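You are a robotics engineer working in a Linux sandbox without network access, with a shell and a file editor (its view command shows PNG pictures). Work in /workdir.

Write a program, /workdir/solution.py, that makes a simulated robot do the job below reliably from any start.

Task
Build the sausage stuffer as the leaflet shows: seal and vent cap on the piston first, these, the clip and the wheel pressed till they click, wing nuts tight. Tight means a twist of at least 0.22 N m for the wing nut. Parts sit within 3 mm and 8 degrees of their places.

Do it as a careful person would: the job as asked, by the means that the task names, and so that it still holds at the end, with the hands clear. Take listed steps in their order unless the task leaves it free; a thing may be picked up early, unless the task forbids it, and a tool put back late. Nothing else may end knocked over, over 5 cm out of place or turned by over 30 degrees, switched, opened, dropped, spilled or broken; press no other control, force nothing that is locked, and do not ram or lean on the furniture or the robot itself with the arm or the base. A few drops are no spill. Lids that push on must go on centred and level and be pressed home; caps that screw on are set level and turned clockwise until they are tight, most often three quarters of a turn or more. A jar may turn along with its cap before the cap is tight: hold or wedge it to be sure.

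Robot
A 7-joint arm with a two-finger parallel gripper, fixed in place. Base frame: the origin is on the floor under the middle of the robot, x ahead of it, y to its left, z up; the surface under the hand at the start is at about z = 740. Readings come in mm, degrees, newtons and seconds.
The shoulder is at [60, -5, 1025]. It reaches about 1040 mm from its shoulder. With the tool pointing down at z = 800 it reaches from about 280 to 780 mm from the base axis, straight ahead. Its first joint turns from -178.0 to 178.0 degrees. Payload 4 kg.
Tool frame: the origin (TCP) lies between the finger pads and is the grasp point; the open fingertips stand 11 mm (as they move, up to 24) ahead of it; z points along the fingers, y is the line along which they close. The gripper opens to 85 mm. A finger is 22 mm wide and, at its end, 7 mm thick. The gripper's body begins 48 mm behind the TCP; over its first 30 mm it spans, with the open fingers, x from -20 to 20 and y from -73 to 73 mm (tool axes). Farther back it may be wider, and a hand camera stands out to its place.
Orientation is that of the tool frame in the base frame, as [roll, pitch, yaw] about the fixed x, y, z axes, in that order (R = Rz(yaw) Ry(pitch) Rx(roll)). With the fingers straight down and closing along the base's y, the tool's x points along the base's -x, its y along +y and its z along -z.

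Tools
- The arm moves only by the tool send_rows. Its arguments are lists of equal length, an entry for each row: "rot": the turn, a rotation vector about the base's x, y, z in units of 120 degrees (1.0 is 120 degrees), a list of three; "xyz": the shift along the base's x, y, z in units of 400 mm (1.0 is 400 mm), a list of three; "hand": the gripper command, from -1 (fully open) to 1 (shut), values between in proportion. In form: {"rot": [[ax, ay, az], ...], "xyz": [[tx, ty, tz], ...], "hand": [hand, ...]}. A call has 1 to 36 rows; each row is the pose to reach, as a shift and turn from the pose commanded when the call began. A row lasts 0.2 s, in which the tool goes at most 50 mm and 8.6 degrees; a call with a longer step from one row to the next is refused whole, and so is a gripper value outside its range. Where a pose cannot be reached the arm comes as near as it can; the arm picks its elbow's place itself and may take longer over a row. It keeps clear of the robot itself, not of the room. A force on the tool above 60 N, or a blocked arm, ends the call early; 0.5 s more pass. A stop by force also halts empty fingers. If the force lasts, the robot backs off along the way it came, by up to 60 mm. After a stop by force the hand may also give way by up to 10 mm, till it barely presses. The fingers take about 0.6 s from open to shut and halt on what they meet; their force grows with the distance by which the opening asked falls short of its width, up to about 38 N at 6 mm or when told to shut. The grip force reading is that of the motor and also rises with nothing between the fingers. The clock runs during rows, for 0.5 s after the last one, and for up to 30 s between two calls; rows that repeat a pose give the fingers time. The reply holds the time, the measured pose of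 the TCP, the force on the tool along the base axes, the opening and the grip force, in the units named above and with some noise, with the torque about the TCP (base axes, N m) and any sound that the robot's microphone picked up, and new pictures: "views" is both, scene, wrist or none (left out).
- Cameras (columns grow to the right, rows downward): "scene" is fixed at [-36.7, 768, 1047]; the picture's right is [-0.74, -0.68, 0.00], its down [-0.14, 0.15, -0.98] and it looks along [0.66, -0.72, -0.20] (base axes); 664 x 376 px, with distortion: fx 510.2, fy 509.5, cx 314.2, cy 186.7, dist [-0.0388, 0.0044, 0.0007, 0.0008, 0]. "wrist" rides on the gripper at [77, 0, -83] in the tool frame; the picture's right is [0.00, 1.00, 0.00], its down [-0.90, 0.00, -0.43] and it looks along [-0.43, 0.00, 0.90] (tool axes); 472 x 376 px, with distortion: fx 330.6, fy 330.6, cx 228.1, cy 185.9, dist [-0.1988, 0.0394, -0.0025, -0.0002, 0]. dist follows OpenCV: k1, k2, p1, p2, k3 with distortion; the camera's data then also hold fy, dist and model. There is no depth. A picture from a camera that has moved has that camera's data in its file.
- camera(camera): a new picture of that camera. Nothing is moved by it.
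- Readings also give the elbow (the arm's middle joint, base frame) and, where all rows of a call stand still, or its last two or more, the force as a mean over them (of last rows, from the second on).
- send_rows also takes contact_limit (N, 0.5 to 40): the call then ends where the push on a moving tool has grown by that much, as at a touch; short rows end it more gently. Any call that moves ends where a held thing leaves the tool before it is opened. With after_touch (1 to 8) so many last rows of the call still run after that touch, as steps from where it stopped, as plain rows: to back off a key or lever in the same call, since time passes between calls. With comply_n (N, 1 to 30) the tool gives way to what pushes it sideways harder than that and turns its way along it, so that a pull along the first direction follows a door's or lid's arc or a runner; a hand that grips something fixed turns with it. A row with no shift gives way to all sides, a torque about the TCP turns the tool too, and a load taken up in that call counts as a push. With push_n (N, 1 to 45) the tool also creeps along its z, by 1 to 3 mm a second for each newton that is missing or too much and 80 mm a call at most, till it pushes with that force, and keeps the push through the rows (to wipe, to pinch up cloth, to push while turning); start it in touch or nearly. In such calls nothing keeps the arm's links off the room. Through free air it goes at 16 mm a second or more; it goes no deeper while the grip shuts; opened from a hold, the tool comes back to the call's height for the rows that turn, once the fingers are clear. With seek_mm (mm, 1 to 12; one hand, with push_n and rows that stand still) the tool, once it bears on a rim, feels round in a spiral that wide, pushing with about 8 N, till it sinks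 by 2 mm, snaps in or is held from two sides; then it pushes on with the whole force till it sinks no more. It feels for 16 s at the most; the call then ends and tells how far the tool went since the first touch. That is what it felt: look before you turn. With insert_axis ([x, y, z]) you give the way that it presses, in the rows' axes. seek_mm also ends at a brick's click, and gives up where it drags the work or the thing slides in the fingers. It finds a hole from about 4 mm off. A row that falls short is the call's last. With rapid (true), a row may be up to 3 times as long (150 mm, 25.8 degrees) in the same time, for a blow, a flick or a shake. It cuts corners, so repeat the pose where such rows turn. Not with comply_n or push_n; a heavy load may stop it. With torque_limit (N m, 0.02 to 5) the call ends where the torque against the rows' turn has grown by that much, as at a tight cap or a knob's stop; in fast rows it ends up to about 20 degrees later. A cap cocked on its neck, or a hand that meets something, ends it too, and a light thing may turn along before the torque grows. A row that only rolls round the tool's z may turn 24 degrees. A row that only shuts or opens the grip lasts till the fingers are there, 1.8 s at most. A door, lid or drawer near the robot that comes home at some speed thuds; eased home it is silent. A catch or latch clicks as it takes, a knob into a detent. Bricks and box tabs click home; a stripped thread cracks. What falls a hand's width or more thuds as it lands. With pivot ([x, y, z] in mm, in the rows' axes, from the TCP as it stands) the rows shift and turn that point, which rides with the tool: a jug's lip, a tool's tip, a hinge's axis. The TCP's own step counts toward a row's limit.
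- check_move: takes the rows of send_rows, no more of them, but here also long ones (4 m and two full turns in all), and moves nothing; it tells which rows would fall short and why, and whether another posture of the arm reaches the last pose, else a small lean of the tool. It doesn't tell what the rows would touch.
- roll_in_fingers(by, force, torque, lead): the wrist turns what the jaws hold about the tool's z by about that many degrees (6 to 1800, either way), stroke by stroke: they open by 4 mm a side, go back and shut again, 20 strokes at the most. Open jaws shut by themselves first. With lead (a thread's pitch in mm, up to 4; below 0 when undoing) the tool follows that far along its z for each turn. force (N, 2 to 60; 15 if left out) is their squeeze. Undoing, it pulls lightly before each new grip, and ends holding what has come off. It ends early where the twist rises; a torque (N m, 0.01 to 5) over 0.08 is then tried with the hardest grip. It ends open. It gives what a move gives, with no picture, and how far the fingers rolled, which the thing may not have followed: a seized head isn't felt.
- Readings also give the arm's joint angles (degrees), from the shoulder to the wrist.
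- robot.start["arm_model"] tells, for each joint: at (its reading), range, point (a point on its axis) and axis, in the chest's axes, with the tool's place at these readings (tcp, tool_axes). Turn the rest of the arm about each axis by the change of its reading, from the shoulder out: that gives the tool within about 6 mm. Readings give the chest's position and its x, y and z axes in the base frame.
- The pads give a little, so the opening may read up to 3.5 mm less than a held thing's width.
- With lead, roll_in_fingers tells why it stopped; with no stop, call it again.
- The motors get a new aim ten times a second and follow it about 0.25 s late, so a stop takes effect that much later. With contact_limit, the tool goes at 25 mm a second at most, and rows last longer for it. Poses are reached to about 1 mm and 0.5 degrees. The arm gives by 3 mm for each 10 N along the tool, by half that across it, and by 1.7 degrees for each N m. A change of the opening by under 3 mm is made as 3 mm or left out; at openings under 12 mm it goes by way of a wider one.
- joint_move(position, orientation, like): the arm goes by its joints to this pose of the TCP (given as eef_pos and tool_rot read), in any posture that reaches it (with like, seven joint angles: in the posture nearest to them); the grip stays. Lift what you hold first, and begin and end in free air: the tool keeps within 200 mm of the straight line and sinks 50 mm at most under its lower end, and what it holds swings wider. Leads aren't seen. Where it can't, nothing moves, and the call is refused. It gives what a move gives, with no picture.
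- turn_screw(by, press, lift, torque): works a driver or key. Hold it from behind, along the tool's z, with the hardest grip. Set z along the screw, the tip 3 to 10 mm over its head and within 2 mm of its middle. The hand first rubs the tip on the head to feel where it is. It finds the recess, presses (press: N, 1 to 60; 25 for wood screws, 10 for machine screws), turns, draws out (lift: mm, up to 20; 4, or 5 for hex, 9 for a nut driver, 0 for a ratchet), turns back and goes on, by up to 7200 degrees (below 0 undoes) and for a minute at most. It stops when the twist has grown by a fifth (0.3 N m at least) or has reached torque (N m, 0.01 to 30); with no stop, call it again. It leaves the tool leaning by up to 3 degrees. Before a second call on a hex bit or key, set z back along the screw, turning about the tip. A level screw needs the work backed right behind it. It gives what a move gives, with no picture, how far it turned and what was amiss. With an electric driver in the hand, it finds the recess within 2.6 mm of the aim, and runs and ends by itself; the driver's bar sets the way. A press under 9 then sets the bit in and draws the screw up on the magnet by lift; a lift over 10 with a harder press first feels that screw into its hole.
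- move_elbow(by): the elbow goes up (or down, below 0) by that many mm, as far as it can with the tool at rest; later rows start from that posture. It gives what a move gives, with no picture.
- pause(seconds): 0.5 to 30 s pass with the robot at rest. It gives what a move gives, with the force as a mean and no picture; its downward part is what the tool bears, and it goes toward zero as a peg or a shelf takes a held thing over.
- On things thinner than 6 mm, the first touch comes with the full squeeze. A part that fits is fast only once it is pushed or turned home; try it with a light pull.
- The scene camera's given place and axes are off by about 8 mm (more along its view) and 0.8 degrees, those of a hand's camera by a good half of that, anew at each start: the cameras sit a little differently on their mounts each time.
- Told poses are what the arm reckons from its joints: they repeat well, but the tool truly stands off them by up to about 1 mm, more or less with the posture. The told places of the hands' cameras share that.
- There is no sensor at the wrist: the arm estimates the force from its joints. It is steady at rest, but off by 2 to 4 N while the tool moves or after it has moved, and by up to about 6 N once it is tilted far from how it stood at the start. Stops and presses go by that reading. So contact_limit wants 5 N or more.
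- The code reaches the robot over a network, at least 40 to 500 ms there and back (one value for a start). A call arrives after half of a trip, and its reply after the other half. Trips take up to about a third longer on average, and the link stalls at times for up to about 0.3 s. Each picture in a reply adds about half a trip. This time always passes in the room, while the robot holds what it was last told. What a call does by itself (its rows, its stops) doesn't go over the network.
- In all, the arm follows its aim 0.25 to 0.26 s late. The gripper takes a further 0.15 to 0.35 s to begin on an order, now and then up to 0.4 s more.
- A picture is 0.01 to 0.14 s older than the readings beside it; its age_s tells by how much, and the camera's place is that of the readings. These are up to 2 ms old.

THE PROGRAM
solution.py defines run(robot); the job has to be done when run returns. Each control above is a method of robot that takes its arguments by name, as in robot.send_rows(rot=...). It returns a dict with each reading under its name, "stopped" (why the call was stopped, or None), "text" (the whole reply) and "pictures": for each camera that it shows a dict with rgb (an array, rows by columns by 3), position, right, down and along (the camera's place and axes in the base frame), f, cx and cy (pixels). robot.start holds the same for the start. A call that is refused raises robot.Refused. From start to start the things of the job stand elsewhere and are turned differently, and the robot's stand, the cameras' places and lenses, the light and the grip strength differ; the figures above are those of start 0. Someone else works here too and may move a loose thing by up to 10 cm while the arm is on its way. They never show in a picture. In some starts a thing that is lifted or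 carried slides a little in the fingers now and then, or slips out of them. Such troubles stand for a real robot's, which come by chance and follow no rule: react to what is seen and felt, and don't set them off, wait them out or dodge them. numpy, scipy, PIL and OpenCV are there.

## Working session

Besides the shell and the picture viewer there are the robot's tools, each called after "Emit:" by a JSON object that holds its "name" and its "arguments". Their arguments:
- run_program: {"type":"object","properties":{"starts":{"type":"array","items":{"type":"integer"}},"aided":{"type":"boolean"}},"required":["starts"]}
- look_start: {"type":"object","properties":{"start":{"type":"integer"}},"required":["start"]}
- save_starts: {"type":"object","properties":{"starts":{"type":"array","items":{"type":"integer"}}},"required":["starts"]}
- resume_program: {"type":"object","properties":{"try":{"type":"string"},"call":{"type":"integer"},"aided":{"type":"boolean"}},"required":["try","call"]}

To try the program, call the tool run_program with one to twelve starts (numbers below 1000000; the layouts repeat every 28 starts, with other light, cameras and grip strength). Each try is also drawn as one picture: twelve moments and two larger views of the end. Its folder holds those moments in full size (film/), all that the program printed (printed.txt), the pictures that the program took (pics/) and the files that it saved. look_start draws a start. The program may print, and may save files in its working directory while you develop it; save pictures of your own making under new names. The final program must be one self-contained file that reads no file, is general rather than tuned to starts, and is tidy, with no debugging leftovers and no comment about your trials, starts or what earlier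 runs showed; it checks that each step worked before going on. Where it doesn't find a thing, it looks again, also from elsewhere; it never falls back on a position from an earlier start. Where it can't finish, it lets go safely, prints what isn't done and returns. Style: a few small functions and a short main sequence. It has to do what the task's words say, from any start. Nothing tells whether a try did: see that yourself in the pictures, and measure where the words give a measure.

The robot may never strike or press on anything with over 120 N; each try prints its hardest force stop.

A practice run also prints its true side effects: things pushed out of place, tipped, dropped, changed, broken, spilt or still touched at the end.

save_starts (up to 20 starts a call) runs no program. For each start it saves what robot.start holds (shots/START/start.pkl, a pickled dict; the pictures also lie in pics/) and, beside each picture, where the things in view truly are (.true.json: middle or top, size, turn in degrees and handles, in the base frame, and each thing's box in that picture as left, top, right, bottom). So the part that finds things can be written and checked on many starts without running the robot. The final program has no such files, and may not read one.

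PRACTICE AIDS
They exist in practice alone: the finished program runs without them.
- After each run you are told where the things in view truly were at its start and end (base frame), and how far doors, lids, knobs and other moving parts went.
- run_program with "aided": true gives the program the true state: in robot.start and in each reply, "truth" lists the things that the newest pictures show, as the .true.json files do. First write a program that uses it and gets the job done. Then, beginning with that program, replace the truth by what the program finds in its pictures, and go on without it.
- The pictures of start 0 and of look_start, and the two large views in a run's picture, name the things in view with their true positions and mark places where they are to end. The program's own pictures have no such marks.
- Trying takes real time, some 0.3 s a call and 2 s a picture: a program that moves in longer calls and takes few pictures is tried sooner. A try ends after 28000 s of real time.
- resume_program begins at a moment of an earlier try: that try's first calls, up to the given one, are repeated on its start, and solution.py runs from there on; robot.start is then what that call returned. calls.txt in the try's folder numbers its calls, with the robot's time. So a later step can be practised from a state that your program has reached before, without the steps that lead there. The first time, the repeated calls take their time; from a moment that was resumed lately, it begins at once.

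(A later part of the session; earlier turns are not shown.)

```bash
cd /workdir; cat src/h_fitter.py src/i_main.py
```

```text
# ---------------------------------------------------------------- handling the parts

NUDGES = [(0, 0), (0, 0), (0.7, 0), (-0.7, 0), (0, 0.7), (0, -0.7), (1.5, 0), (-1.5, 0), (0, 1.5), (0, -1.5)]
TIGHT = 0.45                             # N m: what the task asks for, and a margin for the noise of the reading


class Fitter:
    """Carries the parts to their seats and fastens them."""

    def __init__(self, robot):
        self.arm = Arm(robot)
        self.scene = Scene(self.arm)
        self.part = self.held = self.origin = None           # the part in hand, its pose there, and where it was taken
        self.width = 0                                       # of what the fingers were last shut on
        self.seats, self.clicks = {}, 0                      # the seats that parts were brought to; the clicks of earlier parts
        self.nudges = {part: cycle(NUDGES) for part in KIT}

    def take(self, part, grip):
        """Shuts the fingers on the part, and returns its pose in the tool frame."""
        arm, scene = self.arm, self.scene
        arm.rise()
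        arm.grip(grip.width + SLACK)
        arm.travel(up(scene.poses[part] @ grip.pose, 50))
        scene.refine(part, [scene.shoot()], (20, 20, 0, 0, 0, 1 if part.marks else 10))
        goal = scene.poses[part] @ grip.pose
        arm.move(up(goal, 12), contact_limit=12)
        arm.settle(goal, contact_limit=10)
        self.width = grip.width
        arm.grip(grip.width - grip.play - 8)
        if not (grip.soft or -3.5 - grip.play < arm.gap - grip.width < 3.5):
            raise Trouble(f'the fingers missed the {part.name}')
        return twist(change(frame(), inv(arm.pose) @ goal) * (1, 0, 1, 0, 1, 0)) @ inv(grip.pose)

    def pick(self, part, grip):
        self.held = self.take(part, grip)
        self.part, self.origin = part, self.scene.poses[part]
        self.arm.load, self.arm.soft = put(self.held, part.mesh.bounds), grip.soft

    def sight(self):
        """Checks whether the part has slid in the fingers, and returns the picture."""
        shot, mesh = self.scene.shoot(), self.scene.mesh(self.part)
        pose, match = align(mesh, shot.tool @ self.held, [shot], [], SLIPPING, shot.tool)
        points, pixels, _ = shot.edges(mesh, shot.tool @ self.held, [])
        slid = norm(shot.pixels(points, pose) - pixels, axis=1).mean() > 2.5
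        if match < (0.45 if slid else 0.25):
            raise Trouble(f'the {self.part.name} has shifted in the fingers')
        self.held = moved(self.held, change(self.held, inv(shot.tool) @ pose) * (slid, 1, slid, slid, slid, slid))
        if self.part is BARREL:
            self.held = self.held @ inv(pose) @ orient(BARREL, pose, [shot], [], (0, *np.arange(-10, 10.1, 0.5)), least=3)
        self.scene.poses[self.part] = shot.tool @ self.held
        return shot

    def carry(self, goal, drop):
        """Takes the held part to the goal, from which it is to go down by the drop: low, so that it cannot fall far."""
        arm, load = self.arm, put(self.held, self.scene.mesh(self.part).surface(6))
        for way in self.scene.room(self.part).routes(arm.pose, goal, gripper(round(arm.gap)).surface(6), load):
            if arm.reaches([*way[::len(way) // 33 + 1], way[-1], goal, up(goal, -drop)]):
                arm.follow(way)
                return arm.move(goal)
        arm.travel(goal)

    def release(self):
        self.part = self.arm.load = None
        self.arm.grip(self.width + 10)
        self.arm.move(up(self.arm.pose, 50))

    def set_down(self, pose):
        self.carry(up(pose @ inv(self.held), 14), 14)
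        self.arm.lower(17)
        self.arm.shift((0, 0, 0.7, 0, 0, 0))
        self.scene.poses[self.part] = pose
        self.release()

    def recover(self):
        """Puts back what the hand holds, or notes where it fell, and gets clear."""
        if self.arm.load is not None:
            part = self.part
            self.set_down(self.origin)
            self.seats.pop(part, None)
        elif self.part:
            self.scene.poses[self.part] = frame((*self.arm.pose[:2, 3], TABLE)) @ self.part.rest
            self.scene.upset.add(self.part)
            self.part = None
        else:
            self.arm.grip(self.arm.gap + 10)
        self.arm.rise()

    def shelve(self, part, use=None, waiting=()):
        """Moves the part to a free place, lying so that use(room, pose) is low; or else what keeps the hand from it."""
        room, rest, grips = self.scene.room(part, fixed=waiting), part.rest, [*part.grips, *part.spares]
        if fall := self.scene.fall(part):
            twin = min((self.scene.poses[part] @ spin(angle) for angle in fall.twins), key=partial(room.turning, fall))
            if room.turning(fall, twin) < BLOCKED:
                self.scene.poses[part], rest, grips, use = twin, fall.onto, fall.turns, lambda room, pose: 0
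            else:
                rest, grips, use = fall.rest, fall.holds, lambda room, pose: room.turning(fall, pose)
        if np.isinf(room.gripping(part, self.scene.poses[part], grips)).all():
            grips = [*grips, *pinches(part, self.scene.poses[part])]
        costs = room.gripping(part, self.scene.poses[part], grips)
        if costs.min() >= BLOCKED:
            grip = cheapest(grips, costs, f'the {part.name} cannot be gripped')
            return self.clear(room.hits(reach_of(self.scene.poses[part] @ grip.pose, grip.width + SLACK)), *waiting, part)
        grips, costs = zip(*((grip, cost) for grip, cost in zip(grips, costs) if cost < BLOCKED))
        use = use or (lambda room, pose: room.gripping(part, pose, part.grips).min())
        options, site = [], put(within_reach(self.scene.poses[STAND]), (0, -25, 0))
        for point in islice(room.spots(part, rest, self.scene.middle(part), site), 10):
            for pose in (frame(point, (0, 0, yaw)) @ rest for yaw in ROUND):
                if (later := use(room, pose)) < BLOCKED:
                    totals = 2 * later + room.gripping(part, pose, grips) + costs
                    options += [(totals.min(), pose, grips[totals.argmin()])] * bool(totals.min() < BLOCKED)
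            if any(option[0] < 5 for option in options):
                break
        _, pose, grip = cheapest(options, [option[0] for option in options], f'there is no place for the {part.name}')
        self.pick(part, grip)
        self.set_down(pose)

    def clear(self, blockers, *waiting):
        """Moves the first of these parts out of the way."""
        self.scene.find(blockers[0])
        self.shelve(blockers[0], waiting=waiting)

    def right(self, part):
        """Finds the part and, if it has fallen over or onto something, puts it right."""
        for _ in range(7):
            self.scene.find(part)
            if part is SEAL and norm((self.scene.middle(SEAL) - self.scene.poses[PISTON][:3, 3])[:2]) < 30:
                self.shift_seal(ROUND, 0)
                self.seats[SEAL] = SEAL.seat
                raise Trouble('it hung askew on the piston')
            if self.scene.ready(part):
                return
            self.shelve(part)
        raise Trouble(f'the {part.name} keeps lying the wrong way')

    def draw_stand(self, attempt):
        """Slides the stand toward the robot if the hand cannot work straight down on it, and makes room around it."""
        scene = self.scene
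        if attempt:
            scene.find(STAND)
        for _ in range(10):
            start, room = scene.poses[STAND], scene.room(STAND)
            step = change(start, end := within_reach(start))
            if hemmed := [part for part in scene.things(STAND) if scene.hemmed(part, end)]:
                self.clear(hemmed)
                continue
            if norm(step) < 1:
                return
            costs = scene.room().gripping(STAND, start, STAND.grips) + room.gripping(STAND, end, STAND.grips)
            grip = cheapest(STAND.grips, costs, 'the stand cannot be gripped')
            body = np.vstack([STAND.mesh.surface(3), reach_of(grip.pose, grip.width + SLACK)])
            swept = np.vstack([put(moved(start, step * share), body) for share in np.linspace(0, 1 + 10 / norm(step), 8)])
            if blockers := [part for part in room.hits(swept) if part]:
                self.clear(blockers)
                continue
            self.take(STAND, grip)
            self.arm.move(moved(self.arm.pose, step), pace=5)
            self.release()
            scene.poses[STAND] = end
            scene.find(STAND)
        raise Trouble('there is still no room to work')

    def fetch(self, part):
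        """Picks the part up with a grip that can seat it, making room first if need be; returns its seat."""
        scene, host = self.scene, part.host
        for _ in range(7):
            if host is not STAND:
                self.right(host)
            self.right(part)
            room = scene.room(part, fixed=[host])
            seating = room.seating(part, scene.poses[host])
            costs = seating + room.gripping(part, scene.poses[part], part.grips)
            if costs.min() < BLOCKED:
                way, grip = np.unravel_index(costs.argmin(), costs.shape)
                self.pick(part, part.grips[grip])
                return seats(part)[way]
            if seating.min() < BLOCKED:
                self.shelve(part, lambda room, pose: (seating + room.gripping(part, pose, part.grips)).min())
            elif host is not STAND:
                self.shelve(host, lambda room, pose: room.seating(SEAL, pose).min() + room.seating(CAP, pose).min())
            else:
                seat, grip = cheapest(list(product(seats(part), part.grips)), seating.ravel(), 'its seat is out of reach')
                self.clear(room.hits(reach_of(up(scene.poses[host], part.short) @ seat @ grip.pose, grip.width + 10)))
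        raise Trouble('there is no room to take it')

    def insert(self, part, seat):
        """Lines the held part up over its seat and lowers it in; returns the force reading in free air."""
        arm, scene = self.arm, self.scene

        def goal(height, nudge=(0, 0)):
            return scene.poses[part.host] @ frame((*nudge, height)) @ seat @ inv(self.held)
        self.carry(goal(part.hovers[0]), part.hovers[0] - part.short)
        self.seats[part] = seat
        for attempt, nudge in zip(range(8), self.nudges[part]):
            for height in part.hovers[-1 if attempt else 0:]:
                arm.move(goal(height))
                scene.aim(part, self.sight())
            arm.settle(goal(height, nudge), self.held[:3, 3])
            free = arm.force
            arm.lower(height - part.short + 5)
            arm.bear(8 if part.feels else 3, free)
            if part.feels and change(goal(0), arm.pose)[2] > part.jam:
                arm.feel()
            if change(goal(0), arm.pose)[2] < part.jam:
                return free
            arm.move(up(arm.pose, 8))
        raise Trouble('it does not go in')

    def fit(self, part):
        """Brings the part to its seat and lets go of it there."""
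        arm = self.arm
        self.seats.pop(part, None)
        free = self.insert(part, self.fetch(part))
        arm.load = None
        if part.push and not self.clicked():
            arm.bear(part.push, free)
        if part.short:
            arm.move(up(arm.pose, 1.5))
        else:
            arm.bear(1, free)
        self.release()

    def clicked(self):
        return self.arm.clicks > self.clicks

    def tamp(self, part):
        """Presses on the seated part with the fingertips until it clicks."""
        arm, scene, host = self.arm, self.scene, part.host
        press = cheapest(part.tamps, scene.room(fixed=KIT).tamping(part, scene.poses[host]), 'there is no room to press it')

        def goal(height):
            return up(scene.poses[host] @ part.seat @ press.pose, height)
        arm.rise()
        arm.grip(press.width)
        arm.travel(goal(35))
        scene.aim(part, scene.shoot())
        arm.settle(goal(9))
        free = arm.force
        arm.lower(13)
        arm.bear(34, free)
        arm.move(goal(35))

    def shift_seal(self, yaws, aside):
        """Takes the seal, which lies round the piston's rod, by its outside and lets it drop that far off the middle."""
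        arm, scene, around = self.arm, self.scene, grips(70.6, (0, 0, 1.5), 8, yaws, (60, *range(35, 95, 5)))
        costs = scene.room(SEAL, fixed=KIT).gripping(SEAL, up(scene.poses[SEAL], 4), around)
        if np.isinf(costs).all():
            self.shelve(PISTON)
            raise Trouble('there was no room to take it')
        self.pick(SEAL, around[costs.argmin()])
        step = scene.poses[PISTON][:3, 3] - scene.middle(SEAL) - aside * arm.pose[:3, 2]
        there = frame(step * (1, 1, 0)) @ arm.pose
        for pose in up(arm.pose, 23), up(there, 23), up(there, 12):
            arm.move(pose, pace=5)
        self.release()

    def flip_seal(self):
        """Takes the loose seal off the piston and turns it over. Its sides look alike, but only one of them clicks."""
        scene = self.scene
        scene.find(PISTON)
        scene.unfit(SEAL)
        scene.poses[SEAL] = scene.poses[PISTON] @ SEAL.seat
        self.shift_seal((*range(-30, 31, 15), *range(120, 241, 15)), 25)         # clear of the piston's vent
        del self.seats[SEAL]
        for _ in range(4):
            scene.find(SEAL)
            if scene.ready(SEAL):
                scene.poses[SEAL] = ends(SEAL, scene.poses[SEAL])[1]
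                return self.shelve(SEAL)
            self.shelve(SEAL, lambda room, pose: room.turning(FLIP, ends(SEAL, pose)[1]), [PISTON])

    def tighten(self, nut):
        """Turns the nut down its stud, half a turn at a stroke, until it is tight."""
        arm, scene, grip = self.arm, self.scene, nut.grips[0]
        arm.grip(46)
        arm.travel(up(scene.poses[STAND] @ self.seats[nut] @ grip.pose, 40))
        scene.aim(nut, scene.shoot())
        hold, snug = up(scene.poses[STAND] @ self.seats[nut] @ grip.pose, 1), False
        arm.move(hold)
        for _ in range(24):
            arm.turn(-180 * ((160 - arm.angles[6]) // 180), 20)
            arm.move(hold @ spin(heading(*(inv(hold) @ arm.pose)[:, 0])))
            free = arm.torque
            arm.grip(grip.width - 8)
            if arm.gap < grip.width - 4:
                raise Trouble('the fingers missed it')
            if snug and arm.wring(free + TIGHT):
                arm.grip(46)
                return arm.move(up(arm.pose, 50))
            snug = arm.turn(min(180, arm.angles[6] + 160), 8, torque_limit=TIGHT)
            hold[:2, 3] = (hold[:2, 3] + arm.pose[:2, 3]) / 2        # the stud is midway between a stroke's ends
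            arm.grip(46)
        raise Trouble('it does not get tight')

    def mount(self, part, attempt):
        """Seats the part, unless it already sits there, and fastens it."""
        if attempt:
            self.right(part.host)
        else:
            self.clicks = self.arm.clicks
        if not (part in self.seats and self.scene.confirm(part, self.seats[part])):
            self.fit(part)
            if not self.scene.confirm(part, self.seats[part]):
                raise Trouble('it is not on its seat')
        if part.tamps and not self.clicked():
            self.tamp(part)
            if not self.clicked():
                if part is SEAL and part in self.scene.upset:
                    self.flip_seal()
                raise Trouble('it has not clicked')
        if part in NUTS:
            self.tighten(part)




# ---------------------------------------------------------------- the job

def persist(fitter, name, step):
    """Tries a step a few times, getting clear after each failure; tells whether it worked."""
    for attempt in range(12):
        try:
            if attempt:
                fitter.recover()
            step(attempt)
            return True
        except Exception as trouble:
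            print(f'Trying to {name}: {trouble}.')
    return False


def run(robot):
    fitter = Fitter(robot)
    steps = [(f'fit the {part.name}', partial(fitter.mount, part)) for part in KIT[1:]]
    steps.insert(2, ('bring the stand within reach', fitter.draw_stand))
    steps.insert(0, ('find the parts', fitter.scene.begin))
    while steps and persist(fitter, *steps[0]):
        del steps[0]
    persist(fitter, 'get clear', lambda attempt: fitter.recover())
    print('Not done: ' + ', '.join(name for name, _ in steps) + '.' if steps else 'The sausage stuffer is built.')
```

```bash
cd /workdir; cat src/b_robot.py src/g_scene.py
```

```text
# ---------------------------------------------------------------- the robot

TABLE = 740
CRUISE = TABLE + 205                     # the hand and its load travel above this height
SHOULDER = np.array([60, 0, 1025])
UPPER_ARM, FOREARM, WRIST = 420.8, 314.4, 309.6
LENS, LENS_AXIS = np.array([77, 0, -83]), np.array([-0.43, 0, 0.903])
OPEN = 85


def fingertip(gap):
    """How far the fingertips stand ahead of the TCP at that opening."""
    return np.sqrt(57.15 ** 2 - (gap / 2 - 6.2) ** 2) - 33.15


@cache
def gripper(gap, whole=True):
    """The hand in the tool frame; if not whole, only what the hand camera sees of it."""
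    z, y = fingertip(gap), gap / 2
    outlines = [(11.3, [(y, z), (y, z - 38), (y + 7, z - 38), (y + 7, z)]),
                (11.3, [(y + 7, z - 1), (y + 7, z - 38), (y + 15, z - 34), (y + 13, z - 12)]),
                (14, [(y + 15, z - 33), (y + 4, z - 42), (y + 22, z - 58), (y + 32, z - 49)]),
                (20, [(y + 10, z - 37), (y + 1, z - 42), (8, -74), (19, -82), (y + 14, z - 47)]),
                (14, [(y + 32, z - 49), (y + 20, z - 52), (30, -90), (68, -92)])]
    fingers = [turned(prism(outline, -half, half), (90, 0, yaw)) for half, outline in outlines for yaw in (90, -90)]
    body = [box(-20, 20, -45, 45, -100, -50), box(-40, 40, -40, 40, -145, -100), box(-62, -28, -15, 15, -120, -82),
            box(35, 98, -16, 16, -125, -80), box(-46, 46, -46, 46, -355, -145), box(40, 80, -47, 47, -170, -135)]
    return Mesh(*fingers, *body * whole)


def wrist(pose):
    return put(pose, (0, 0, -WRIST)) - SHOULDER


def joints(pose, like=np.zeros(7)):
    """The joint angles that reach the pose with the elbow up and the wrist as near to the given angles as can be."""
    x, y, z = wrist(pose)
    span = np.clip(norm((x, y, z)), UPPER_ARM - FOREARM + 1, UPPER_ARM + FOREARM - 1)
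    bend = np.degrees(np.arccos((span ** 2 - UPPER_ARM ** 2 - FOREARM ** 2) / (2 * UPPER_ARM * FOREARM)))
    lift = np.degrees(np.arccos((span ** 2 + UPPER_ARM ** 2 - FOREARM ** 2) / (2 * span * UPPER_ARM)))
    swing, lean = heading(x, y), heading(z, np.hypot(x, y)) - lift
    rest = frame(rpy=(0, lean + bend, swing)).T @ pose
    tilt = heading(rest[2, 2], norm(rest[:2, 2]))
    ways = [np.array([swing, lean, 0, bend, -heading(*side * rest[:, 2]), side * tilt, heading(*side * rest[2, :2])])
            for side in (1, -1)]
    return min(ways, key=lambda q: norm((q - like)[4:] * (1.5, 0, 1)))


def posture(q):
    """The pose of the tool at these joint angles."""
    upper = frame(SHOULDER, (0, q[1], q[0])) @ frame((0, 0, UPPER_ARM), (0, 0, -q[2]))
    lower = frame(rpy=(0, q[3], 0)) @ frame((0, 0, FOREARM), (0, 0, -q[4]))
    return upper @ lower @ frame(rpy=(0, q[5], 0)) @ frame((0, 0, WRIST), (0, 0, 180 - q[6]))


def strain(pose, above):
    """How near the arm gets to its limits on the way down to the pose; 1 or more is out of reach."""
    top = joints(above)
    return (abs(np.array([top, joints(pose, top)])[:, 3:] - (81, 0, 0, 0)) / (59, 150, 110, 160)).max()


def cruising(pose, load=None):
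    """The pose raised until the hand and its load (points in the tool frame) are above all parts."""
    points = gripper(0).corners if load is None else np.vstack([gripper(0).corners, load])
    return up(pose, max(0, CRUISE - put(pose, points)[:, 2].min()))


def drawn_in(pose):
    """The pose drawn toward the robot as far as the arm's length demands."""
    x, y, z = wrist(pose)
    excess = max(0, 1 - np.sqrt(722 ** 2 - z ** 2) / np.hypot(x, y))
    return frame((-x * excess, -y * excess, 0)) @ pose


class Arm:
    """Moves the robot; all steps are reckoned from the measured pose."""

    def __init__(self, robot):
        self.robot, self.opening, self.clicks = robot, OPEN, 0
        self.load, self.soft = None, False                   # the held part's points in the tool frame; whether it gives way
        self.note(robot.start)

    def note(self, reply):
        """Takes in the robot's reply and tells why the call was stopped, if it was."""
        self.reply, self.pose, self.gap = reply, frame(reply['eef_pos'], reply['tool_rot']), reply['finger_gap']
        self.angles, self.force = np.array(reply['joint angles']), np.array(reply.get('mean force', reply['contact_force']))
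        self.torque = reply['ft_torque'][2]
        self.clicks += any(sound in reply.get('heard', '') for sound in ('snap', 'click'))
        emptied = 'left the tool' in (reply['stopped'] or '')
        if self.load is not None and (emptied or self.gap < self.opening + 2 and not self.soft):
            self.load = None
            raise Trouble('it slipped out of the fingers')
        return None if emptied else reply['stopped']

    def picture(self):
        return self.robot.camera(camera='wrist')['pictures']['wrist']

    def order(self, steps):
        steps, grip = np.array(steps, float), 1 - 2 * self.opening / OPEN
        return dict(xyz=(steps[:, :3] / 400).tolist(), rot=(steps[:, 3:] / 120).tolist(), hand=[grip] * len(steps))

    def rows(self, steps, **options):
        return self.note(self.robot.send_rows(**self.order(steps), **options))

    def reaches(self, poses):
        """Tells whether the arm could go through these poses."""
        return 'would fall short' not in self.robot.check_move(**self.order([change(self.pose, pose) for pose in poses]))

    def shift(self, step, pace=40, sweep=6, **options):
        """Goes straight by that step, at most pace mm and sweep degrees a row; tells why it stopped early, if so."""
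        count = int(max(norm(step[:3]) / pace, norm(step[3:]) / sweep)) + 1
        for done in range(0, count, 34):
            marks = np.arange(1, min(34, count - done) + 1)
            if self.rows(np.outer([*marks, marks[-1]], step) / count, **options):
                return self.reply['stopped']

    def move(self, pose, **options):
        for _ in range(3):
            if self.shift(change(self.pose, pose), **options):
                raise Trouble('the hand met something')
            if norm(change(self.pose, pose)) < 3:
                return
        if norm(change(self.pose, pose)) > 5:
            raise Trouble('a pose was out of reach')

    def follow(self, poses):
        """Goes through poses that lie a row apart."""
        for done in range(0, len(poses), 34):
            self.move(poses[done])
            if self.rows([change(self.pose, pose) for pose in poses[done:done + 35]]):
                raise Trouble('the hand met something')

    def settle(self, pose, point=(0, 0, 0), **options):
        """Moves to the pose again and again, as the joints stick a little, until that point of the tool is just there."""
        for tolerance in np.linspace(0.25, 0.7, 10):
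            self.move(pose, **options)
            if norm((put(self.pose, point) - put(pose, point)) * (1, 1, 0.4)) < tolerance:
                return

    def aloft(self, q):
        return drawn_in(cruising(posture(q), self.load))

    def hop(self, pose, like):
        """Goes to the pose by the joints or, if that is refused, in short straight steps along the same way."""
        angles = Rotation.from_matrix(pose[:3, :3]).as_euler('xyz', degrees=True)
        try:
            reply = self.robot.joint_move(position=pose[:3, 3].tolist(), orientation=angles.tolist(), like=like.tolist())
        except self.robot.Refused:
            for q in np.linspace(self.angles, like, 7)[1:-1]:
                self.move(self.aloft(q))
            return self.move(pose)
        if self.note(reply):
            raise Trouble('the arm met something')

    def rise(self):
        """Goes straight up until the hand and its load are above all parts."""
        top = drawn_in(cruising(self.pose, self.load))
        if top[2, 3] > self.pose[2, 3] + 2:
            self.move(top)

    def travel(self, pose):
        """Goes straight up, across by the joints, and straight down to the pose."""
        self.rise()
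        end = drawn_in(cruising(pose, self.load))
        now, then = self.angles, joints(end)
        hops = int(np.max(np.abs(then - now) / (45, 35, 60, 45, 50, 40, 170))) + 1
        for q in np.linspace(now, then, hops + 1)[1:-1]:
            self.hop(self.aloft(q), q)
        self.hop(end, then)
        self.move(pose)

    def grip(self, opening):
        opening = np.clip(opening, 0, OPEN)
        if opening != self.opening:
            self.opening = opening
            self.rows(np.zeros((3, 6)))

    def lower(self, depth):
        """Goes down slowly by that depth, or until it touches something."""
        self.shift((0, 0, -depth, 0, 0, 0), pace=2, contact_limit=6)

    def bear(self, force, free):
        """Pushes straight down with that force, or until something clicks; free is the reading in free air."""
        clicks = self.clicks
        for _ in range(14):
            excess = self.force - free - (0, 0, force)
            if self.clicks > clicks or abs(excess[2]) < 1.5:
                break
            step = np.clip(excess * (0.2, 0.2, 0.6), (-1, -1, -4), (1, 1, 6))
            self.rows([[*step, 0, 0, 0]] * 3)

    def feel(self):
        """Feels round for the hole, bearing on its rim, and pushes in."""
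        self.rows(np.zeros((3, 6)), push_n=8, seek_mm=4, insert_axis=[0, 0, -1])

    def wring(self, torque):
        """Turns clockwise in small steps until the twist reads that much at rest; tells whether it came to that."""
        for _ in range(15):
            self.rows([[0, 0, 0, 0, 0, -2.5]] * 3)
            if self.torque > torque:
                return True

    def turn(self, angle, sweep, **options):
        """Turns clockwise about the vertical, at most sweep degrees a row; tells why it stopped early, if so."""
        return self.shift((0, 0, 0, 0, 0, -angle), sweep=sweep, **options)


# ---------------------------------------------------------------- keeping track of the parts

FAN = [(460, -15), (460, 10), (460, 35), (460, 58), (700, 50), (700, 33), (700, 16), (700, -1), (700, -18)]
STAND_VIEWS = [(290, 90, 20), (290, 0, 0), (250, 0, 55), (250, -60, 45), (290, -90, 20)]
SEEN = 0.35                              # the least match at which a part counts as seen
VIVID = SEAL, CAP, CLIP, WHEEL           # the parts whose colour sets them off from what they sit on


class Scene:
    """What the hand camera has shown of the table."""

    def __init__(self, arm):
        self.arm, self.mount, self.table = arm, np.eye(4), None
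        self.clutter = np.full(CELLS, TABLE, np.float32)
        self.poses, self.fitted = {}, ()                     # of the loose parts; the parts that sit on their hosts
        self.upset, self.blanks = set(), []                  # the parts that may have fallen over; places visited in vain

    def mesh(self, part):
        return joined(part, self.fitted)

    def things(self, *left_out):
        return {part: (self.mesh(part), pose) for part, pose in self.poses.items() if part not in left_out}

    def room(self, *left_out, fixed=()):
        return Room(self.clutter, self.things(*left_out), set(KIT) - {STAND, *fixed})

    def middle(self, part):
        return np.minimum(put(self.poses[part], part.mesh.bounds.mean(0)), (np.inf, np.inf, TABLE + 25))

    def fall(self, part):
        """How the part has fallen over, if it has."""
        ways = rests(part)
        return max(ways, key=lambda fall: ways[fall][2, :3] @ self.poses[part][2, :3])

    def ready(self, part):
        """Tells whether the part lies flat on the table in its usual rest."""
        return norm(self.poses[part][2] - up(part.rest, TABLE)[2]) < 0.1

    def hemmed(self, part, stand):
        """Tells whether the hand could not get at the part once the stuffer, at that pose, is built up to it."""
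        room = Room(self.clutter, {STAND: (joined(STAND, tuple(KIT[1:KIT.index(part)])), stand)}, ())
        return np.isinf(room.gripping(part, self.poses[part], [*part.grips, *part.spares]).min())

    def shoot(self):
        shot = Shot(self.arm.picture(), self.arm.pose, self.arm.gap)
        shot.camera = shot.camera @ self.mount
        return shot

    def look(self, target, distance, yaw, tilt):
        self.arm.rise()
        self.arm.grip(OPEN)
        self.arm.travel(viewpoint(self.room(), target, distance, yaw, tilt))
        return self.shoot()

    def sweep(self, offset):
        """Pictures from high above, all over the table."""
        self.arm.rise()
        self.arm.grip(OPEN)
        shots = []
        for radius, angle in FAN:
            below = frame((*SHOULDER[:2], TABLE), (0, 0, angle + offset)) @ frame((radius, 0, 0))
            self.arm.travel(below @ hand(0, 25) @ frame(-LENS - LENS_AXIS * 430))
            shots.append(self.shoot())
        return shots

    def adjust(self, shots):
        """Corrects the camera's place, in these and all later pictures, by what they show of the stand."""
        self.poses[STAND], error, match = calibrate(self.poses[STAND], shots)
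        if match < 0.4:
            raise Trouble('the stand is not seen clearly')
        self.mount = self.mount @ error
        for shot in shots:
            shot.camera = shot.camera @ error

    def begin(self, attempt):
        """Finds the stand, sets the camera right by it, and finds the other parts."""
        shots = self.sweep(4 * attempt)
        self.table, self.poses = table_colour(shots), {}
        self.poses[STAND] = max((calibrate(pose, shots) for pose, _ in spot(STAND, STAND.rest, shots, [], self.table)),
                                key=lambda found: found[2])[0]
        self.adjust(shots)
        self.survey(shots)
        self.clutter = chart(shots, self.things().values(), self.table)
        self.adjust(shots + [self.look(put(self.poses[STAND], (0, -10, 60)), *view) for view in STAND_VIEWS])

    def survey(self, shots):
        """Finds the loose parts anew."""
        self.poses = {STAND: self.poses[STAND]}
        for part in BARREL, PISTON, CROSSHEAD, SEAL, WHEEL, NOZZLE, CLIP, CAP, *NUTS:
            if part not in self.fitted:
                self.locate(part, shots, self.poses[STAND][:3, 3], 520)

    def rivals(self, part):
        """The things within whose outlines the part is not sought. If it has fallen, only those of a like colour."""
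        if part not in self.upset:
            return list(self.things(part).values())
        like = GREYS if part.colour in GREYS else [part.colour]
        above_plate = Mesh(*self.mesh(STAND).solids[1:]), self.poses[STAND]
        return [thing for other, thing in self.things(part).items() if other.colour in like] + [above_plate] * (like is GREYS)

    def guesses(self, part, shots, middle, radius):
        """Poses in which the part may lie, with how well the colours bear them out."""
        for rest in [rest for fall, rest in rests(part).items() if not fall or part in self.upset and fall is not FLIP]:
            for pose, fill in spot(part, rest, shots, self.rivals(part), self.table, middle, radius):
                if fill > (0.25 if part in self.upset else 0.4) and 0 <= self.clutter[cells(pose[None, :2, 3])] - TABLE < 150:
                    yield pose, fill
        if part in self.poses.keys() - (self.upset - {STAND}):
            yield self.poses[part], 0.6 if part is STAND else 0.45

    def locate(self, part, shots, middle, radius, sides=()):
        """Searches pictures from above for the part, around the middle; tells whether it is there."""
        mesh, others, upset, found = self.mesh(part), self.things(part).values(), part in self.upset - {STAND}, []
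        masks = {shot: np.where(shot.cover([shot.fingers, *self.rivals(part)]), 0.5, shot.coloured(part.colour, self.table))
                 for shot in (*shots, *sides) if upset}
        axis = mesh.bounds.mean(0) + np.outer((-0.5, 0.5), (0, 0, np.ptp(mesh.bounds, axis=0).max()))
        for start, fill in self.guesses(part, shots, middle, radius):
            (pose, match), doubt = align(mesh, start, [*shots, *sides], others), 0
            if upset:
                askew, rival = tumble(mesh, start, masks, others)
                if norm(put(askew, axis) - put(pose, axis), axis=1).max() < 3.5:
                    match = max(match, rival)
                elif rival - 0.1 > match:
                    pose, match, doubt = up(askew, 1.5), rival, 0.1
            if match > (0.5 if part is SEAL and sides else SEEN) and fill + match > (0.8 if upset else 0.9):
                doubt += sum(norm((put(pose, axis.mean(0)) - blank)[:2]) < 40 for blank in self.blanks) / 3
                found.append((match + fill / (5 if upset else 1) - doubt, pose))
        if found:
            self.poses[part] = max(found, key=lambda entry: entry[0])[1]
        return bool(found)

    def refine(self, part, shots, spread=SLIDING):
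        pose, match = align(self.mesh(part), self.poses[part], shots, self.things(part).values(), spread)
        if match < SEEN:
            raise Trouble(f'the {part.name} is not where it was')
        self.poses[part] = pose

    def aim(self, part, shot):
        """Corrects the pose of the part's host by a close picture, paying no heed to what towers over the seat."""
        host, top = part.host, part.seat[2, 3] + part.hovers[0] + 20
        mesh = joined(host, tuple(other for other in self.fitted if put(other.seat, other.mesh.bounds)[:, 2].max() < top))
        pose, match = align(mesh, self.poses[host], [shot], self.things(host).values(), (3, 3, 0, 0, 0, 3 if host.marks else 0.5))
        if match < 0.25:
            raise Trouble(f'the {host.name} is not where it was')
        self.poses[host] = pose

    def glimpse(self, part):
        """Close pictures of the part, if it is still at or near its last known place; more if it may have fallen."""
        for distance in (400 if part is STAND else 230, 400) * (part in self.poses):
            shot = self.look(middle := self.middle(part), distance, 0, 30)
            if not self.locate(part, [shot], middle, 130):
                continue
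            if part not in self.upset - {STAND}:
                return [shot]
            sides = [self.look(self.middle(part), 220, *view) for view in ((-60, 55), (60, 55), (0, -5))]
            if self.locate(part, [shot], middle, 130, sides):
                return [shot, *sides]

    def find(self, part):
        """Takes a close look at the part, searching the table for it if need be."""
        if not (shots := self.glimpse(part)):
            self.upset.add(part)
            self.survey(views := self.sweep(np.random.uniform(-8, 8)))
            if not (shots := self.glimpse(part)):
                self.blanks += [self.middle(part)] if part in self.poses else []
                raise Trouble(f'the {part.name} is nowhere to be seen')
            self.clutter = chart(views, self.things().values(), self.table)
        if part is SEAL:
            self.poses[part] = max(ends(part, self.poses[part]), key=lambda pose: pose[2, 2])
        if part is BARREL and part in self.upset:
            self.upend(shots)
        if self.ready(part) and (part.marks or part is CAP):
            self.face(part, shots[0])

    def register(self, part, shots):
        """Shifts the pictures' cameras so that all of them agree on where the part is."""
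        for shot in shots:
            pose, _ = align(self.mesh(part), self.poses[part], [shot], self.things(part).values(), (4, 4, 0, 0, 0, 0))
            shot.camera = self.poses[part] @ inv(pose) @ shot.camera
        return shots

    def upend(self, shots):
        """Tells the barrel's ends apart and, if it stands on one, finds its outlet."""
        pose, other = ends(BARREL, self.poses[BARREL])
        if np.median([pallor(other, shot) - pallor(pose, shot) for shot in shots]) > 0.18 * pose[2, 2]:
            self.poses[BARREL] = pose = other
        if abs(pose[2, 2]) > 0.7:
            self.poses[BARREL] = orient(BARREL, pose, self.register(BARREL, shots), self.things(BARREL).values())

    def face(self, part, shot):
        """Finds out, from two more pictures, which way a round part or the cap faces."""
        middle = put(self.poses[part], (0, 0, 8))
        if part is CAP:
            yaw = (heading(*self.poses[part][:, 2]) - heading(*middle - SHOULDER) + 90) % 180 - 90
            shots = self.register(part, [shot] + [self.look(middle, 170, yaw, tilt) for tilt in (-15, 65)])
            self.poses[part] = max(ends(part, self.poses[part]), key=lambda pose: hollow(pose, shots))
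        else:
            shots = self.register(part, [shot] + [self.look(middle, 250, 0, tilt) for tilt in (-10, 60)])
            self.poses[part] = orient(part, self.poses[part], shots, self.things(part).values())
        self.refine(part, shots, (2, 2, 0, 0, 0, 3))

    def unfit(self, part):
        self.fitted = tuple(other for other in self.fitted if other is not part)

    def confirm(self, part, seat):
        """Tells whether the part is seen on that seat: from where the hand is, or else from elsewhere."""
        self.unfit(part)
        loose = dict(self.poses)
        self.poses[part] = pose = up(self.poses[part.host], part.short) @ seat
        for view in (None, (230, 0, 40), (230, 50, 15)):
            shot = self.look(put(pose, part.mesh.corners.mean(0)), *view) if view else self.shoot()
            others = self.things(part).values()
            found, match = align(self.mesh(part), pose, [shot], others, (1, 1, 5, 1, 1, 5))
            fill = shot.fill(shot.coloured(part.colour, self.table), part.mesh, found, others)
            if match > (0.3 if part in (CAP, CLIP, WHEEL) else 0.48) and (fill > 0.4 or part not in VIVID):
                self.fitted += (part,)
                del self.poses[part]
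                return True
        self.poses = loose
        self.upset.add(part)
```

```bash
cd /workdir; cat src/a_geometry.py src/c_parts.py
```

```text
"""Builds the sausage stuffer: finds each part with the hand camera, carries it to its seat and checks it."""
from dataclasses import dataclass, field, replace
from functools import cache, cached_property, partial
from itertools import cycle, islice, pairwise, product

import cv2
import numpy as np
from numpy.linalg import inv, norm
from scipy.spatial.transform import Rotation


class Trouble(Exception):
    """A step did not work out."""


# ---------------------------------------------------------------- poses (4 x 4; mm and degrees)

def frame(at=(0, 0, 0), rpy=(0, 0, 0)):
    pose = np.eye(4)
    pose[:3, :3], pose[:3, 3] = Rotation.from_euler('xyz', rpy, degrees=True).as_matrix(), at
    return pose


def twist(step):
    """The pose of a shift (first three numbers) and a rotation vector (last three)."""
    pose = np.eye(4)
    pose[:3, :3], pose[:3, 3] = Rotation.from_rotvec(step[3:], degrees=True).as_matrix(), step[:3]
    return pose


def change(old, new):
    """The shift and rotation vector, in base axes, that lead from one pose to another."""
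    turn = Rotation.from_matrix(new[:3, :3] @ old[:3, :3].T).as_rotvec(degrees=True)
    return np.r_[new[:3, 3] - old[:3, 3], turn]


def moved(pose, step):
    """The pose shifted, and turned about its own origin, in base axes."""
    new = twist(step) @ pose
    new[:3, 3] = pose[:3, 3] + step[:3]
    return new


def put(pose, points):
    return np.asarray(points) @ pose[:3, :3].T + pose[:3, 3]


def up(pose, height):
    return frame((0, 0, height)) @ pose


def spin(angle):
    return frame(rpy=(0, 0, angle))


def hand(yaw, tilt):
    """The fingers point down, tilted toward the heading yaw; the camera is on that side."""
    return frame(rpy=(180, -tilt, yaw))


def heading(x, y, *_):
    return np.degrees(np.arctan2(y, x))


def grid(*axes):
    return np.stack(np.meshgrid(*axes, indexing='ij'), -1)


# ---------------------------------------------------------------- shapes

def lathe(profile, at=(0, 0), sides=24, arc=(0, 360)):
    a = np.radians(np.linspace(*arc, sides + 1))
    return np.array([np.c_[at[0] + r * np.cos(a), at[1] + r * np.sin(a), 0 * a + z] for r, z in profile])


def tube(inner, outer, z0, z1, **more):
    return lathe([(inner, z0), (outer, z0), (outer, z1), (inner, z1), (inner, z0)], **more)


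def prism(corners, z0, z1):
    rim = np.array([*corners, corners[0]], float)
    hub = 0 * rim + rim[:-1].mean(0)
    return np.array([np.c_[xy, 0 * xy[:, 0] + z] for xy, z in ((hub, z0), (rim, z0), (rim, z1), (hub, z1))])


def box(x0, x1, y0, y1, z0, z1, r=0):
    (x0, x1), (y0, y1) = sorted((x0, x1)), sorted((y0, y1))
    centres = (x1 - r, y1 - r), (x0 + r, y1 - r), (x0 + r, y0 + r), (x1 - r, y0 + r)
    return prism([(x + r * np.cos(a), y + r * np.sin(a)) for k, (x, y) in enumerate(centres)
                  for a in (k + np.linspace(0, 1, 5 if r else 1)) * np.pi / 2], z0, z1)


def turned(solid, rpy, at=(0, 0, 0)):
    return put(frame(at, rpy), solid)


class Mesh:
    """Solids made of four-sided faces, which can tell their visible edges and what they hide."""

    def __init__(self, *solids, clear=False):
        self.solids, self.clear = solids, clear
        quads, edges, sides = [], [], []
        for solid in solids:
            q = np.stack([solid[:-1, :-1], solid[:-1, 1:], solid[1:, 1:], solid[1:, :-1]], 2)
            index = sum(map(len, quads)) + np.arange(q[..., 0, 0].size).reshape(q.shape[:2])
            quads.append(q.reshape(-1, 4, 3))
            edges += [q[:, :, :2].reshape(-1, 2, 3), q[:, :, ::3].reshape(-1, 2, 3)]
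            sides += [np.c_[index.ravel(), np.roll(index, 1, axis).ravel()] for axis in (0, 1)]
        self.quads, self.edges, self.sides = np.vstack(quads), np.vstack(edges), np.vstack(sides)
        self.corners = self.quads.reshape(-1, 3)
        self.bounds = grid(*zip(self.corners.min(0), self.corners.max(0))).reshape(-1, 3)
        normals = np.cross(self.quads[:, 2] - self.quads[:, 0], self.quads[:, 3] - self.quads[:, 1])
        self.normals = normals / norm(normals, axis=1, keepdims=True)
        self.lengths = norm(self.edges[:, 1] - self.edges[:, 0], axis=1)
        self.sharp = self.normals[self.sides].prod(1).sum(1) < 0.8

    @cache
    def surface(self, spacing):
        points = []
        for a, b, c, d in self.quads:
            spans = max(norm(b - a), norm(c - d)), max(norm(d - a), norm(c - b))
            s, t = grid(*(np.linspace(0, 1, int(span / spacing) + 2) for span in spans)).reshape(-1, 2, 1).swapaxes(0, 1)
            points.append((1 - t) * (a + s * (b - a)) + t * (d + s * (c - d)))
        return np.vstack(points)

    def facing(self, eye):
        return ((eye - self.quads[:, 0]) * self.normals).sum(1) > 0

    def outline(self, eye, spacing):
        """Points along the silhouette and the sharp edges that face the eye, and the edges' directions."""
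        front = self.facing(eye)[self.sides]
        shown = np.flatnonzero((front[:, 0] != front[:, 1]) | self.sharp & (front.any(1) | self.clear))
        ends = np.cumsum(self.lengths[shown])
        marks = np.arange(spacing / 2, ends[-1], spacing)
        which = np.searchsorted(ends, marks)
        a, b = self.edges[shown[which]].swapaxes(0, 1)
        along = (b - a) / norm(b - a, axis=1, keepdims=True)
        return b - along * (ends[which] - marks)[:, None], along

    def hides(self, eye, points):
        front = self.facing(eye) & (not self.clear)
        rays, normals, points = self.quads[front] - eye, self.normals[front], points - eye
        behind = points @ normals.T < (normals * rays[:, 0]).sum(1) - 0.4
        for k in range(4):
            behind &= points @ np.cross(rays[:, k], rays[:, k - 1]).T >= -1e-3
        return behind.any(1)


# ---------------------------------------------------------------- the kit

@dataclass(eq=False)
class Grip:
    pose: np.ndarray                     # of the tool, in the part's frame
    width: float
    cost: float
    play: float = 0                      # how much narrower the part may get between the pads, by turning or giving way
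    soft: bool = False                   # whether it gives way so far that the gap tells nothing


def grips(width, spot, depth, yaws, tilts, rest=np.eye(4)):
    """Grips on a resting part whose pads reach down to the spot (turned by the yaw) and bear on depth mm above it."""
    pad = grid(np.arange(-11, 12), [0], fingertip(width) - np.arange(38)).reshape(-1, 3)
    found = []
    for yaw, tilt in product(yaws, tilts):
        points = put(hand(0, tilt), pad)
        low = points[:, 2].min()
        x, y, _ = points[points[:, 2] < low + depth].mean(0)
        pose = inv(rest) @ spin(yaw) @ frame(np.subtract(spot, (x, y, low))) @ hand(0, tilt)
        found.append(Grip(pose, width, abs(tilt - tilts[0]) / 40))
    return found


@dataclass(eq=False)
class Part:
    name: str
    mesh: Mesh
    colour: tuple
    grips: list                          # grips that can seat it
    spares: list = ()                    # further grips, good for moving it on the table
    tamps: list = ()                     # for a part that clicks: ways to press on it with the fingertips
    rest: np.ndarray = field(default_factory=frame)      # its pose when it lies at the table's origin
    marks: list = ()                     # details that tell which way a round part faces
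    ways: list = (0,)                    # the turns about the vertical in which it can go on its seat
    host: 'Part' = None
    seat: np.ndarray = None              # its place in the host's frame
    hovers: tuple = ()                   # the heights above its seat at which it is lined up
    jam: float = 0                       # if it stops higher above its seat than this, it has not gone in
    short: float = 0                     # how far above its seat the fingers have to let go of it
    feels: bool = False                  # whether the grip on it is firm enough to feel for the seat
    push: float = 0                      # the force with which the grip presses it home


# Colours are ranges of redness, blueness, brightness and (for some) purpleness, as logarithms relative to the table's.
GREEN = (-0.08, 0.08), (-0.09, 0.08), (-1.3, 0.6)
RED = (0.25, 3), (-0.2, 0.5), (-3, 0.6)
ORANGE = (0.35, 1.2), (-1.5, -0.2), (-1.3, 0.5)
BLUE = (-1, 0.05), (0.25, 1.2), (-1.5, 0.5)
WHITE = (0, 0.27), (0.03, 0.27), (0, 1.5), (0.1, 1)
BLACK = (0.04, 0.3), (0.04, 0.3), (-2.5, 0)
STEEL = (0, 0.27), (0.04, 0.27), (-1.5, 1.5), (0.1, 1)
GLASS = (0.04, 0.17), (0.04, 0.17), (-0.7, 0.3)
GREYS = WHITE, BLACK, STEEL, GLASS

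ROUND = range(0, 360, 15)
LEANING = 0, 20, 40
CAP_REST, NOZZLE_REST = frame((8, 0, 6.3), (0, -90, 0)), frame((0, 0, 15.7), (8, 0, 0))
WING = (7, 2), (13.4, 5.1), (17.9, 14.8), (16.4, 18.9), (10.9, 18.5), (7, 10.7)
STUB = tube(0, 2.8, 19.1, 27, at=(19.4, 0))[:4]
THIMBLE = lathe([(0, 10), (3.2, 10), (3.2, 0), (5.8, 0), (6.4, 13.4), (5.8, 14.7), (4.3, 15.6), (0, 16)])
OUTLET = turned(tube(7, 10.7, 39, 49.7), (90, 0, 0), (0, 0, 18))

STAND = Part(
    'stand', Mesh(box(-84.1, 84.1, -69.7, 51.1, 2.3, 13.1, 13), tube(40, 44.2, 13.1, 23, sides=40, arc=(-71, 251)),
                  box(-10.1, 10.1, -69.7, -56.2, 13.1, 22.3),
                  *(solid for s in (1, -1) for solid in (
                      box(s * 16.8, s * 21.9, -63.5, -47.6, 13.1, 49.3), box(s * 12.8, s * 16.8, -50.3, -47.6, 13.1, 44.3),
                      box(s * 10.4, s * 16.8, -63.5, -56.2, 13.1, 44.3),
                      lathe([(0, 13.1), (7, 13.1), (7, 141.6), (3.8, 141.6), (3.8, 169), (0, 169)], (s * 62, 0))))),
    RED, grips(44, (-55.5, 0, 22), 26, [90], (25, 35, 15, 45)))
PISTON = Part(
    'piston', Mesh(lathe([(0, 0), (35.3, 0), (35.3, 8.4), (27.9, 8.4), (27.9, 19.1), (0, 19.1)], sides=48), STUB,
                   lathe([(0, 19.1), (5.8, 19.1), (5.8, 152.3), (4.1, 152.3), (4.1, 164), (0, 164)])),
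    WHITE, grips(11.6, (0, 0, 124), 28, ROUND, (15, 0, 30, 45)),
    marks=[Mesh(STUB), Mesh(turned(THIMBLE, (0, 0, 0), (19.4, 0, 21)))],
    host=STAND, seat=frame((0, 0, 19)), hovers=(122,), jam=12, feels=True, push=15)
SEAL = Part(
    'seal', Mesh(tube(29.9, 35.3, 0, 9.5, sides=48)),
    ORANGE, [grip for y in (32.5, -32.5) for grip in grips(5.4, (0, y, 3), 6.5, ROUND, [50])],
    spares=grips(5.4, (0, 32.5, 2), 7.5, ROUND, LEANING)
    + [replace(grip, cost=2) for y in (32.5, -32.5) for grip in grips(5.4, (0, y, 5), 4.5, ROUND, (30, 45, 60))],
    tamps=grips(59, (0, 0, 9.5), 1, ROUND, (56, 62)), ways=ROUND,
    host=PISTON, seat=frame((0, 0, 9)), hovers=(170, 25), jam=14, short=8.5)
CAP = Part(
    'vent cap', Mesh(THIMBLE),
    BLUE, grips(12.6, (-4, 0, 1.2), 8, [0], [55], CAP_REST) + grips(12.6, (4.5, 0, 1.2), 8, [180], [-42], CAP_REST),
    spares=grips(12.6, (0, 0, 1.5), 9, (0, 180), LEANING, CAP_REST) + grips(16, (0, 0, 1.5), 9, (90, 270), LEANING, CAP_REST),
    tamps=grips(0, (-2.5, 0, 16), 1, (165, 180, 195), (60, 65)), rest=CAP_REST, ways=range(-30, 31, 15),
    host=PISTON, seat=frame((19.4, 0, 20)), hovers=(24, 13), jam=5.8, short=4)
BARREL = Part(
    'barrel', Mesh(lathe([(0, 0), (38.8, 0), (38.8, 115), (35.8, 115), (35.8, 5), (0, 5)], sides=48), OUTLET, clear=True),
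    GLASS, grips(78, (0, 0, 87), 28, ROUND, (0, 15, 30, 45)), marks=[Mesh(OUTLET)],
    host=STAND, seat=frame((0, 0, 14)), hovers=(50,), jam=4, feels=True, push=8)
NOZZLE = Part(
    'nozzle', Mesh(turned(box(-15.7, 15.7, -15.5, 15.5, -1.9, 1.9), (90, 0, 0)),
                   turned(lathe([(0, 1.9), (9.6, 1.9), (6.7, 70), (0, 70)]), (90, 0, 0))),
    WHITE, grips(17.6, (-29, 0, 3), 14, [90], (25, 35, 45), NOZZLE_REST),
    spares=grips(17.6, (-29, 0, 3), 14, [90], (10, -10), NOZZLE_REST) + grips(17.6, (29, 0, 3), 14, [270], LEANING, NOZZLE_REST),
    rest=NOZZLE_REST, host=STAND, seat=frame((0, -53.7, 31.5)), hovers=(46, 37), jam=8, push=8)
CLIP = Part(
    'clip', Mesh(box(-25.5, 25.5, -7.8, 7.8, 12, 16.2), *(box(s * 23, s * 25.5, -7.8, 7.8, 0, 12) for s in (1, -1))),
    BLACK, grips(51.5, (0, 0, 2), 14, (90, 270), (35, 45)),
    spares=grips(15.6, (0, 0, 3), 13, (0, 180), LEANING) + grips(51.5, (0, 0, 2), 14, (90, 270), (0, 15)),
    tamps=grips(0, (0, 0, 16.2), 1, (90, 270), (35, 45)), ways=(0, 180),
    host=STAND, seat=frame((0, -55.5, 39)), hovers=(25,), jam=6.5, feels=True, push=33)
CROSSHEAD = Part(
    'crosshead', Mesh(box(-76, 76, -13.8, 13.8, 0, 14, 9), tube(7.2, 12.9, 14, 22),
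                      *(tube(4.5, 4.51, 14, 14.01, at=(x, 0), sides=16) for x in (62, -62))),
    RED, grips(27.6, (0, 0, 3), 11, (0, 180), (0, 15, 30)), spares=grips(27.6, (0, 0, 3), 11, (0, 180), [45]), ways=(0, 180),
    host=STAND, seat=frame((0, 0, 142)), hovers=(52,), jam=7, feels=True, push=8)
NUTS = [Part(
    'wing nut', Mesh(lathe([(4, 0), (8.3, 0), (6.8, 10.7), (4, 10.7), (4, 0)]),
                     *(turned(prism(WING, -1.6, 1.6), (90, 0, yaw)) for yaw in (0, 180))),
    STEEL, grips(15.2, (0, 0, 2), 9, (0, 180), [0]),
    spares=grips(15.2, (0, 0, 2), 9, (0, 180), (20, 40)) + grips(35.8, (0, 0, 4), 14, (90, 270), LEANING), ways=ROUND,
    host=STAND, seat=frame((x, 0, 156)), hovers=(26,), jam=10.5, feels=True, push=4) for x in (62, -62)]
WHEEL = Part(
    'wheel', Mesh(lathe([(4.8, 12), (4.8, 0), (11, 0), (11, 12)]),
                  lathe([(0, 12), (29.6, 12.5), (29.6, 21.5), (26, 24), (0, 25)], sides=10)),
    BLACK, grips(57.5, (0, 0, 10), 12, range(0, 360, 36), (0, 15, 30)),
    spares=grips(57.5, (0, 0, 10), 12, range(0, 360, 36), [45]),
    tamps=grips(0, (0, 0, 25), 1, ROUND, (0, 15, 30)), ways=ROUND[::2],
    host=STAND, seat=frame((0, 0, 171)), hovers=(24,), jam=6.5, feels=True, push=28)
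KIT = [STAND, SEAL, CAP, BARREL, NOZZLE, CLIP, PISTON, CROSSHEAD, *NUTS, WHEEL]


def clears(grip, part):
    """Tells whether the hand's body keeps off the part in that grip."""
    x, _, z = put(inv(grip.pose), part.mesh.surface(3)).T
    return not ((z < -42) & (abs(x) < 26) | (z < -74) & (abs(x - 18) < 86)).any()


def pinches(part, pose):
    """Makeshift grips on the part as it happens to lie: across its middle, wherever the pads bear opposite each other."""
    rest = frame(-put(pose, part.mesh.surface(1.5)).mean(0)) @ pose
    found = []
    for yaw, share in product(ROUND, (0.1, 0.5)):
        points = put(spin(-yaw) @ rest, part.mesh.surface(1.5))
        low, top = points[:, 2].min(), points[:, 2].max()
        low = max(low + share * (top - low), top - 50)
        if not len(points := points[(abs(points[:, 0]) < 11) & (points[:, 2] > low + 1.5)]):
            continue
        left, right = (points[s * points[:, 1] > (s * points[:, 1]).max() - 1] for s in (1, -1))
        width = np.ptp(points[:, 1])
        skew = norm(np.maximum(0, np.maximum(left.min(0) - right.max(0), right.min(0) - left.max(0)))[::2]) / width
        if width < (20 if part is SEAL else 79) and skew < 0.3:
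            level = grips(width, (0, left[:, 1].max() - width / 2, low), 14, [yaw], LEANING, rest)
            found += [Grip(grip.pose @ frame(rpy=(roll, 0, 0)), width, grip.cost + share + 10 * skew, max(0, width - 7))
                      for roll in (0, 12, -12) for grip in level]
    return [grip for grip in found if clears(grip, part)]


class Fall:
    """Another way in which a part can lie. Turning it by that angle about y is a step back to its usual rest.
    Twins are the turns about its own axis that leave it lying just the same."""

    def __init__(self, part, rpy, turn, width, x, z, depth, rolls=(0,), twins=(0,), leans=None, **feel):
        def laid(angle):
            pose = frame(rpy=(0, angle, 0)) @ frame(rpy=rpy)
            points = put(pose, part.mesh.corners)
            return frame(-points.min(0) - np.ptp(points, axis=0) * (0.5, 0.5, 0)) @ pose

        def leaning(forward, backward):
            return (grips(width, (x, 0, z), depth, [0], forward, self.rest)
                    + grips(width, (-x, 0, z), depth, [180], backward, self.rest))
        self.part, self.rest, self.onto, self.twins = part, laid(0), laid(turn), twins
        self.turns = [replace(grip, **feel) for grip in leaning(*leans or ([max(turn / 2, turn - 45)], [-min(turn / 2, 45)]))]
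        self.holds = [Grip(spin(roll) @ grip.pose, width, grip.cost, **feel) for roll in rolls
                      for grip in leaning(*[(0, 15, -15, 30, -30, 45, -45)] * 2) if clears(grip, part)]


FLIP = Fall(SEAL, (0, 180, 0), 112, 70.6, 0, 2.5, 7, twins=ROUND, leans=([60], [-45]), play=20, soft=True)
FALLS = [FLIP,
         Fall(SEAL, (0, -90, 0), 70, 70.6, 0, 28, 14, (0, 25, -25), play=20, soft=True),
         Fall(CAP, (0, 0, 180), 60, 12.6, -3, 1.5, 11, twins=ROUND),
         Fall(BARREL, (0, -90, 0), 90, 78, -40, 28, 15, (0, 20, -20)),
         Fall(BARREL, (0, 180, 145), 90, 78, -5, 87, 28),
         Fall(NOZZLE, (-90, 0, 90), 98, 17, -7.5, 20, 12),
         Fall(CLIP, (-90, 0, 90), 90, 51.5, -9.5, 1.5, 14),
         Fall(CLIP, (180, 0, 90), 90, 51.5, -9.5, 1.5, 14, twins=(0, 180)),
         Fall(PISTON, (0, -101.5, 0), 101.5, 11.6, 10, 12, 15, (0, 20, -20)),
         Fall(CROSSHEAD, (-90, 0, 90), 60, 25.8, -18.5, 2.5, 11),
         Fall(CROSSHEAD, (0, 180, 0), 105, 27.6, 0, 8, 13, twins=(0, 180)),
         *(Fall(nut, (-98, s * 14, 90 - s * 2), 64, 35.5, -3.5, 0.3, 8, leans=([], [-4]), play=21) for nut in NUTS for s in (1, -1)),
         *(Fall(nut, (-121, 0, 90), 82, 35.8, -7, 0.3, 5, leans=([], [-22]), play=21) for nut in NUTS),
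         Fall(WHEEL, (0, -37, 0), 37, 57.5, 0, 11, 18),
         Fall(WHEEL, (0, 180, 0), 105, 57.5, 0, 1.5, 11, twins=range(0, 360, 36))]


def rests(part):
    """The part's pose at the table's origin after each of its falls, and after none."""
    return {None: part.rest} | {fall: fall.rest for fall in FALLS if fall.part is part}


def ends(part, pose):
    """The pose, and the same with the part turned end for end."""
    return pose, pose @ frame((0, 0, part.mesh.corners[:, 2].max()), (180, 0, 0))


@cache
def joined(part, fitted):
    """The part's mesh with those of the fitted parts that sit on it."""
    riders = [put(rider.seat, solid) for rider in fitted if rider.host is part for solid in joined(rider, fitted).solids]
    return Mesh(*part.mesh.solids, *riders) if riders else part.mesh
```

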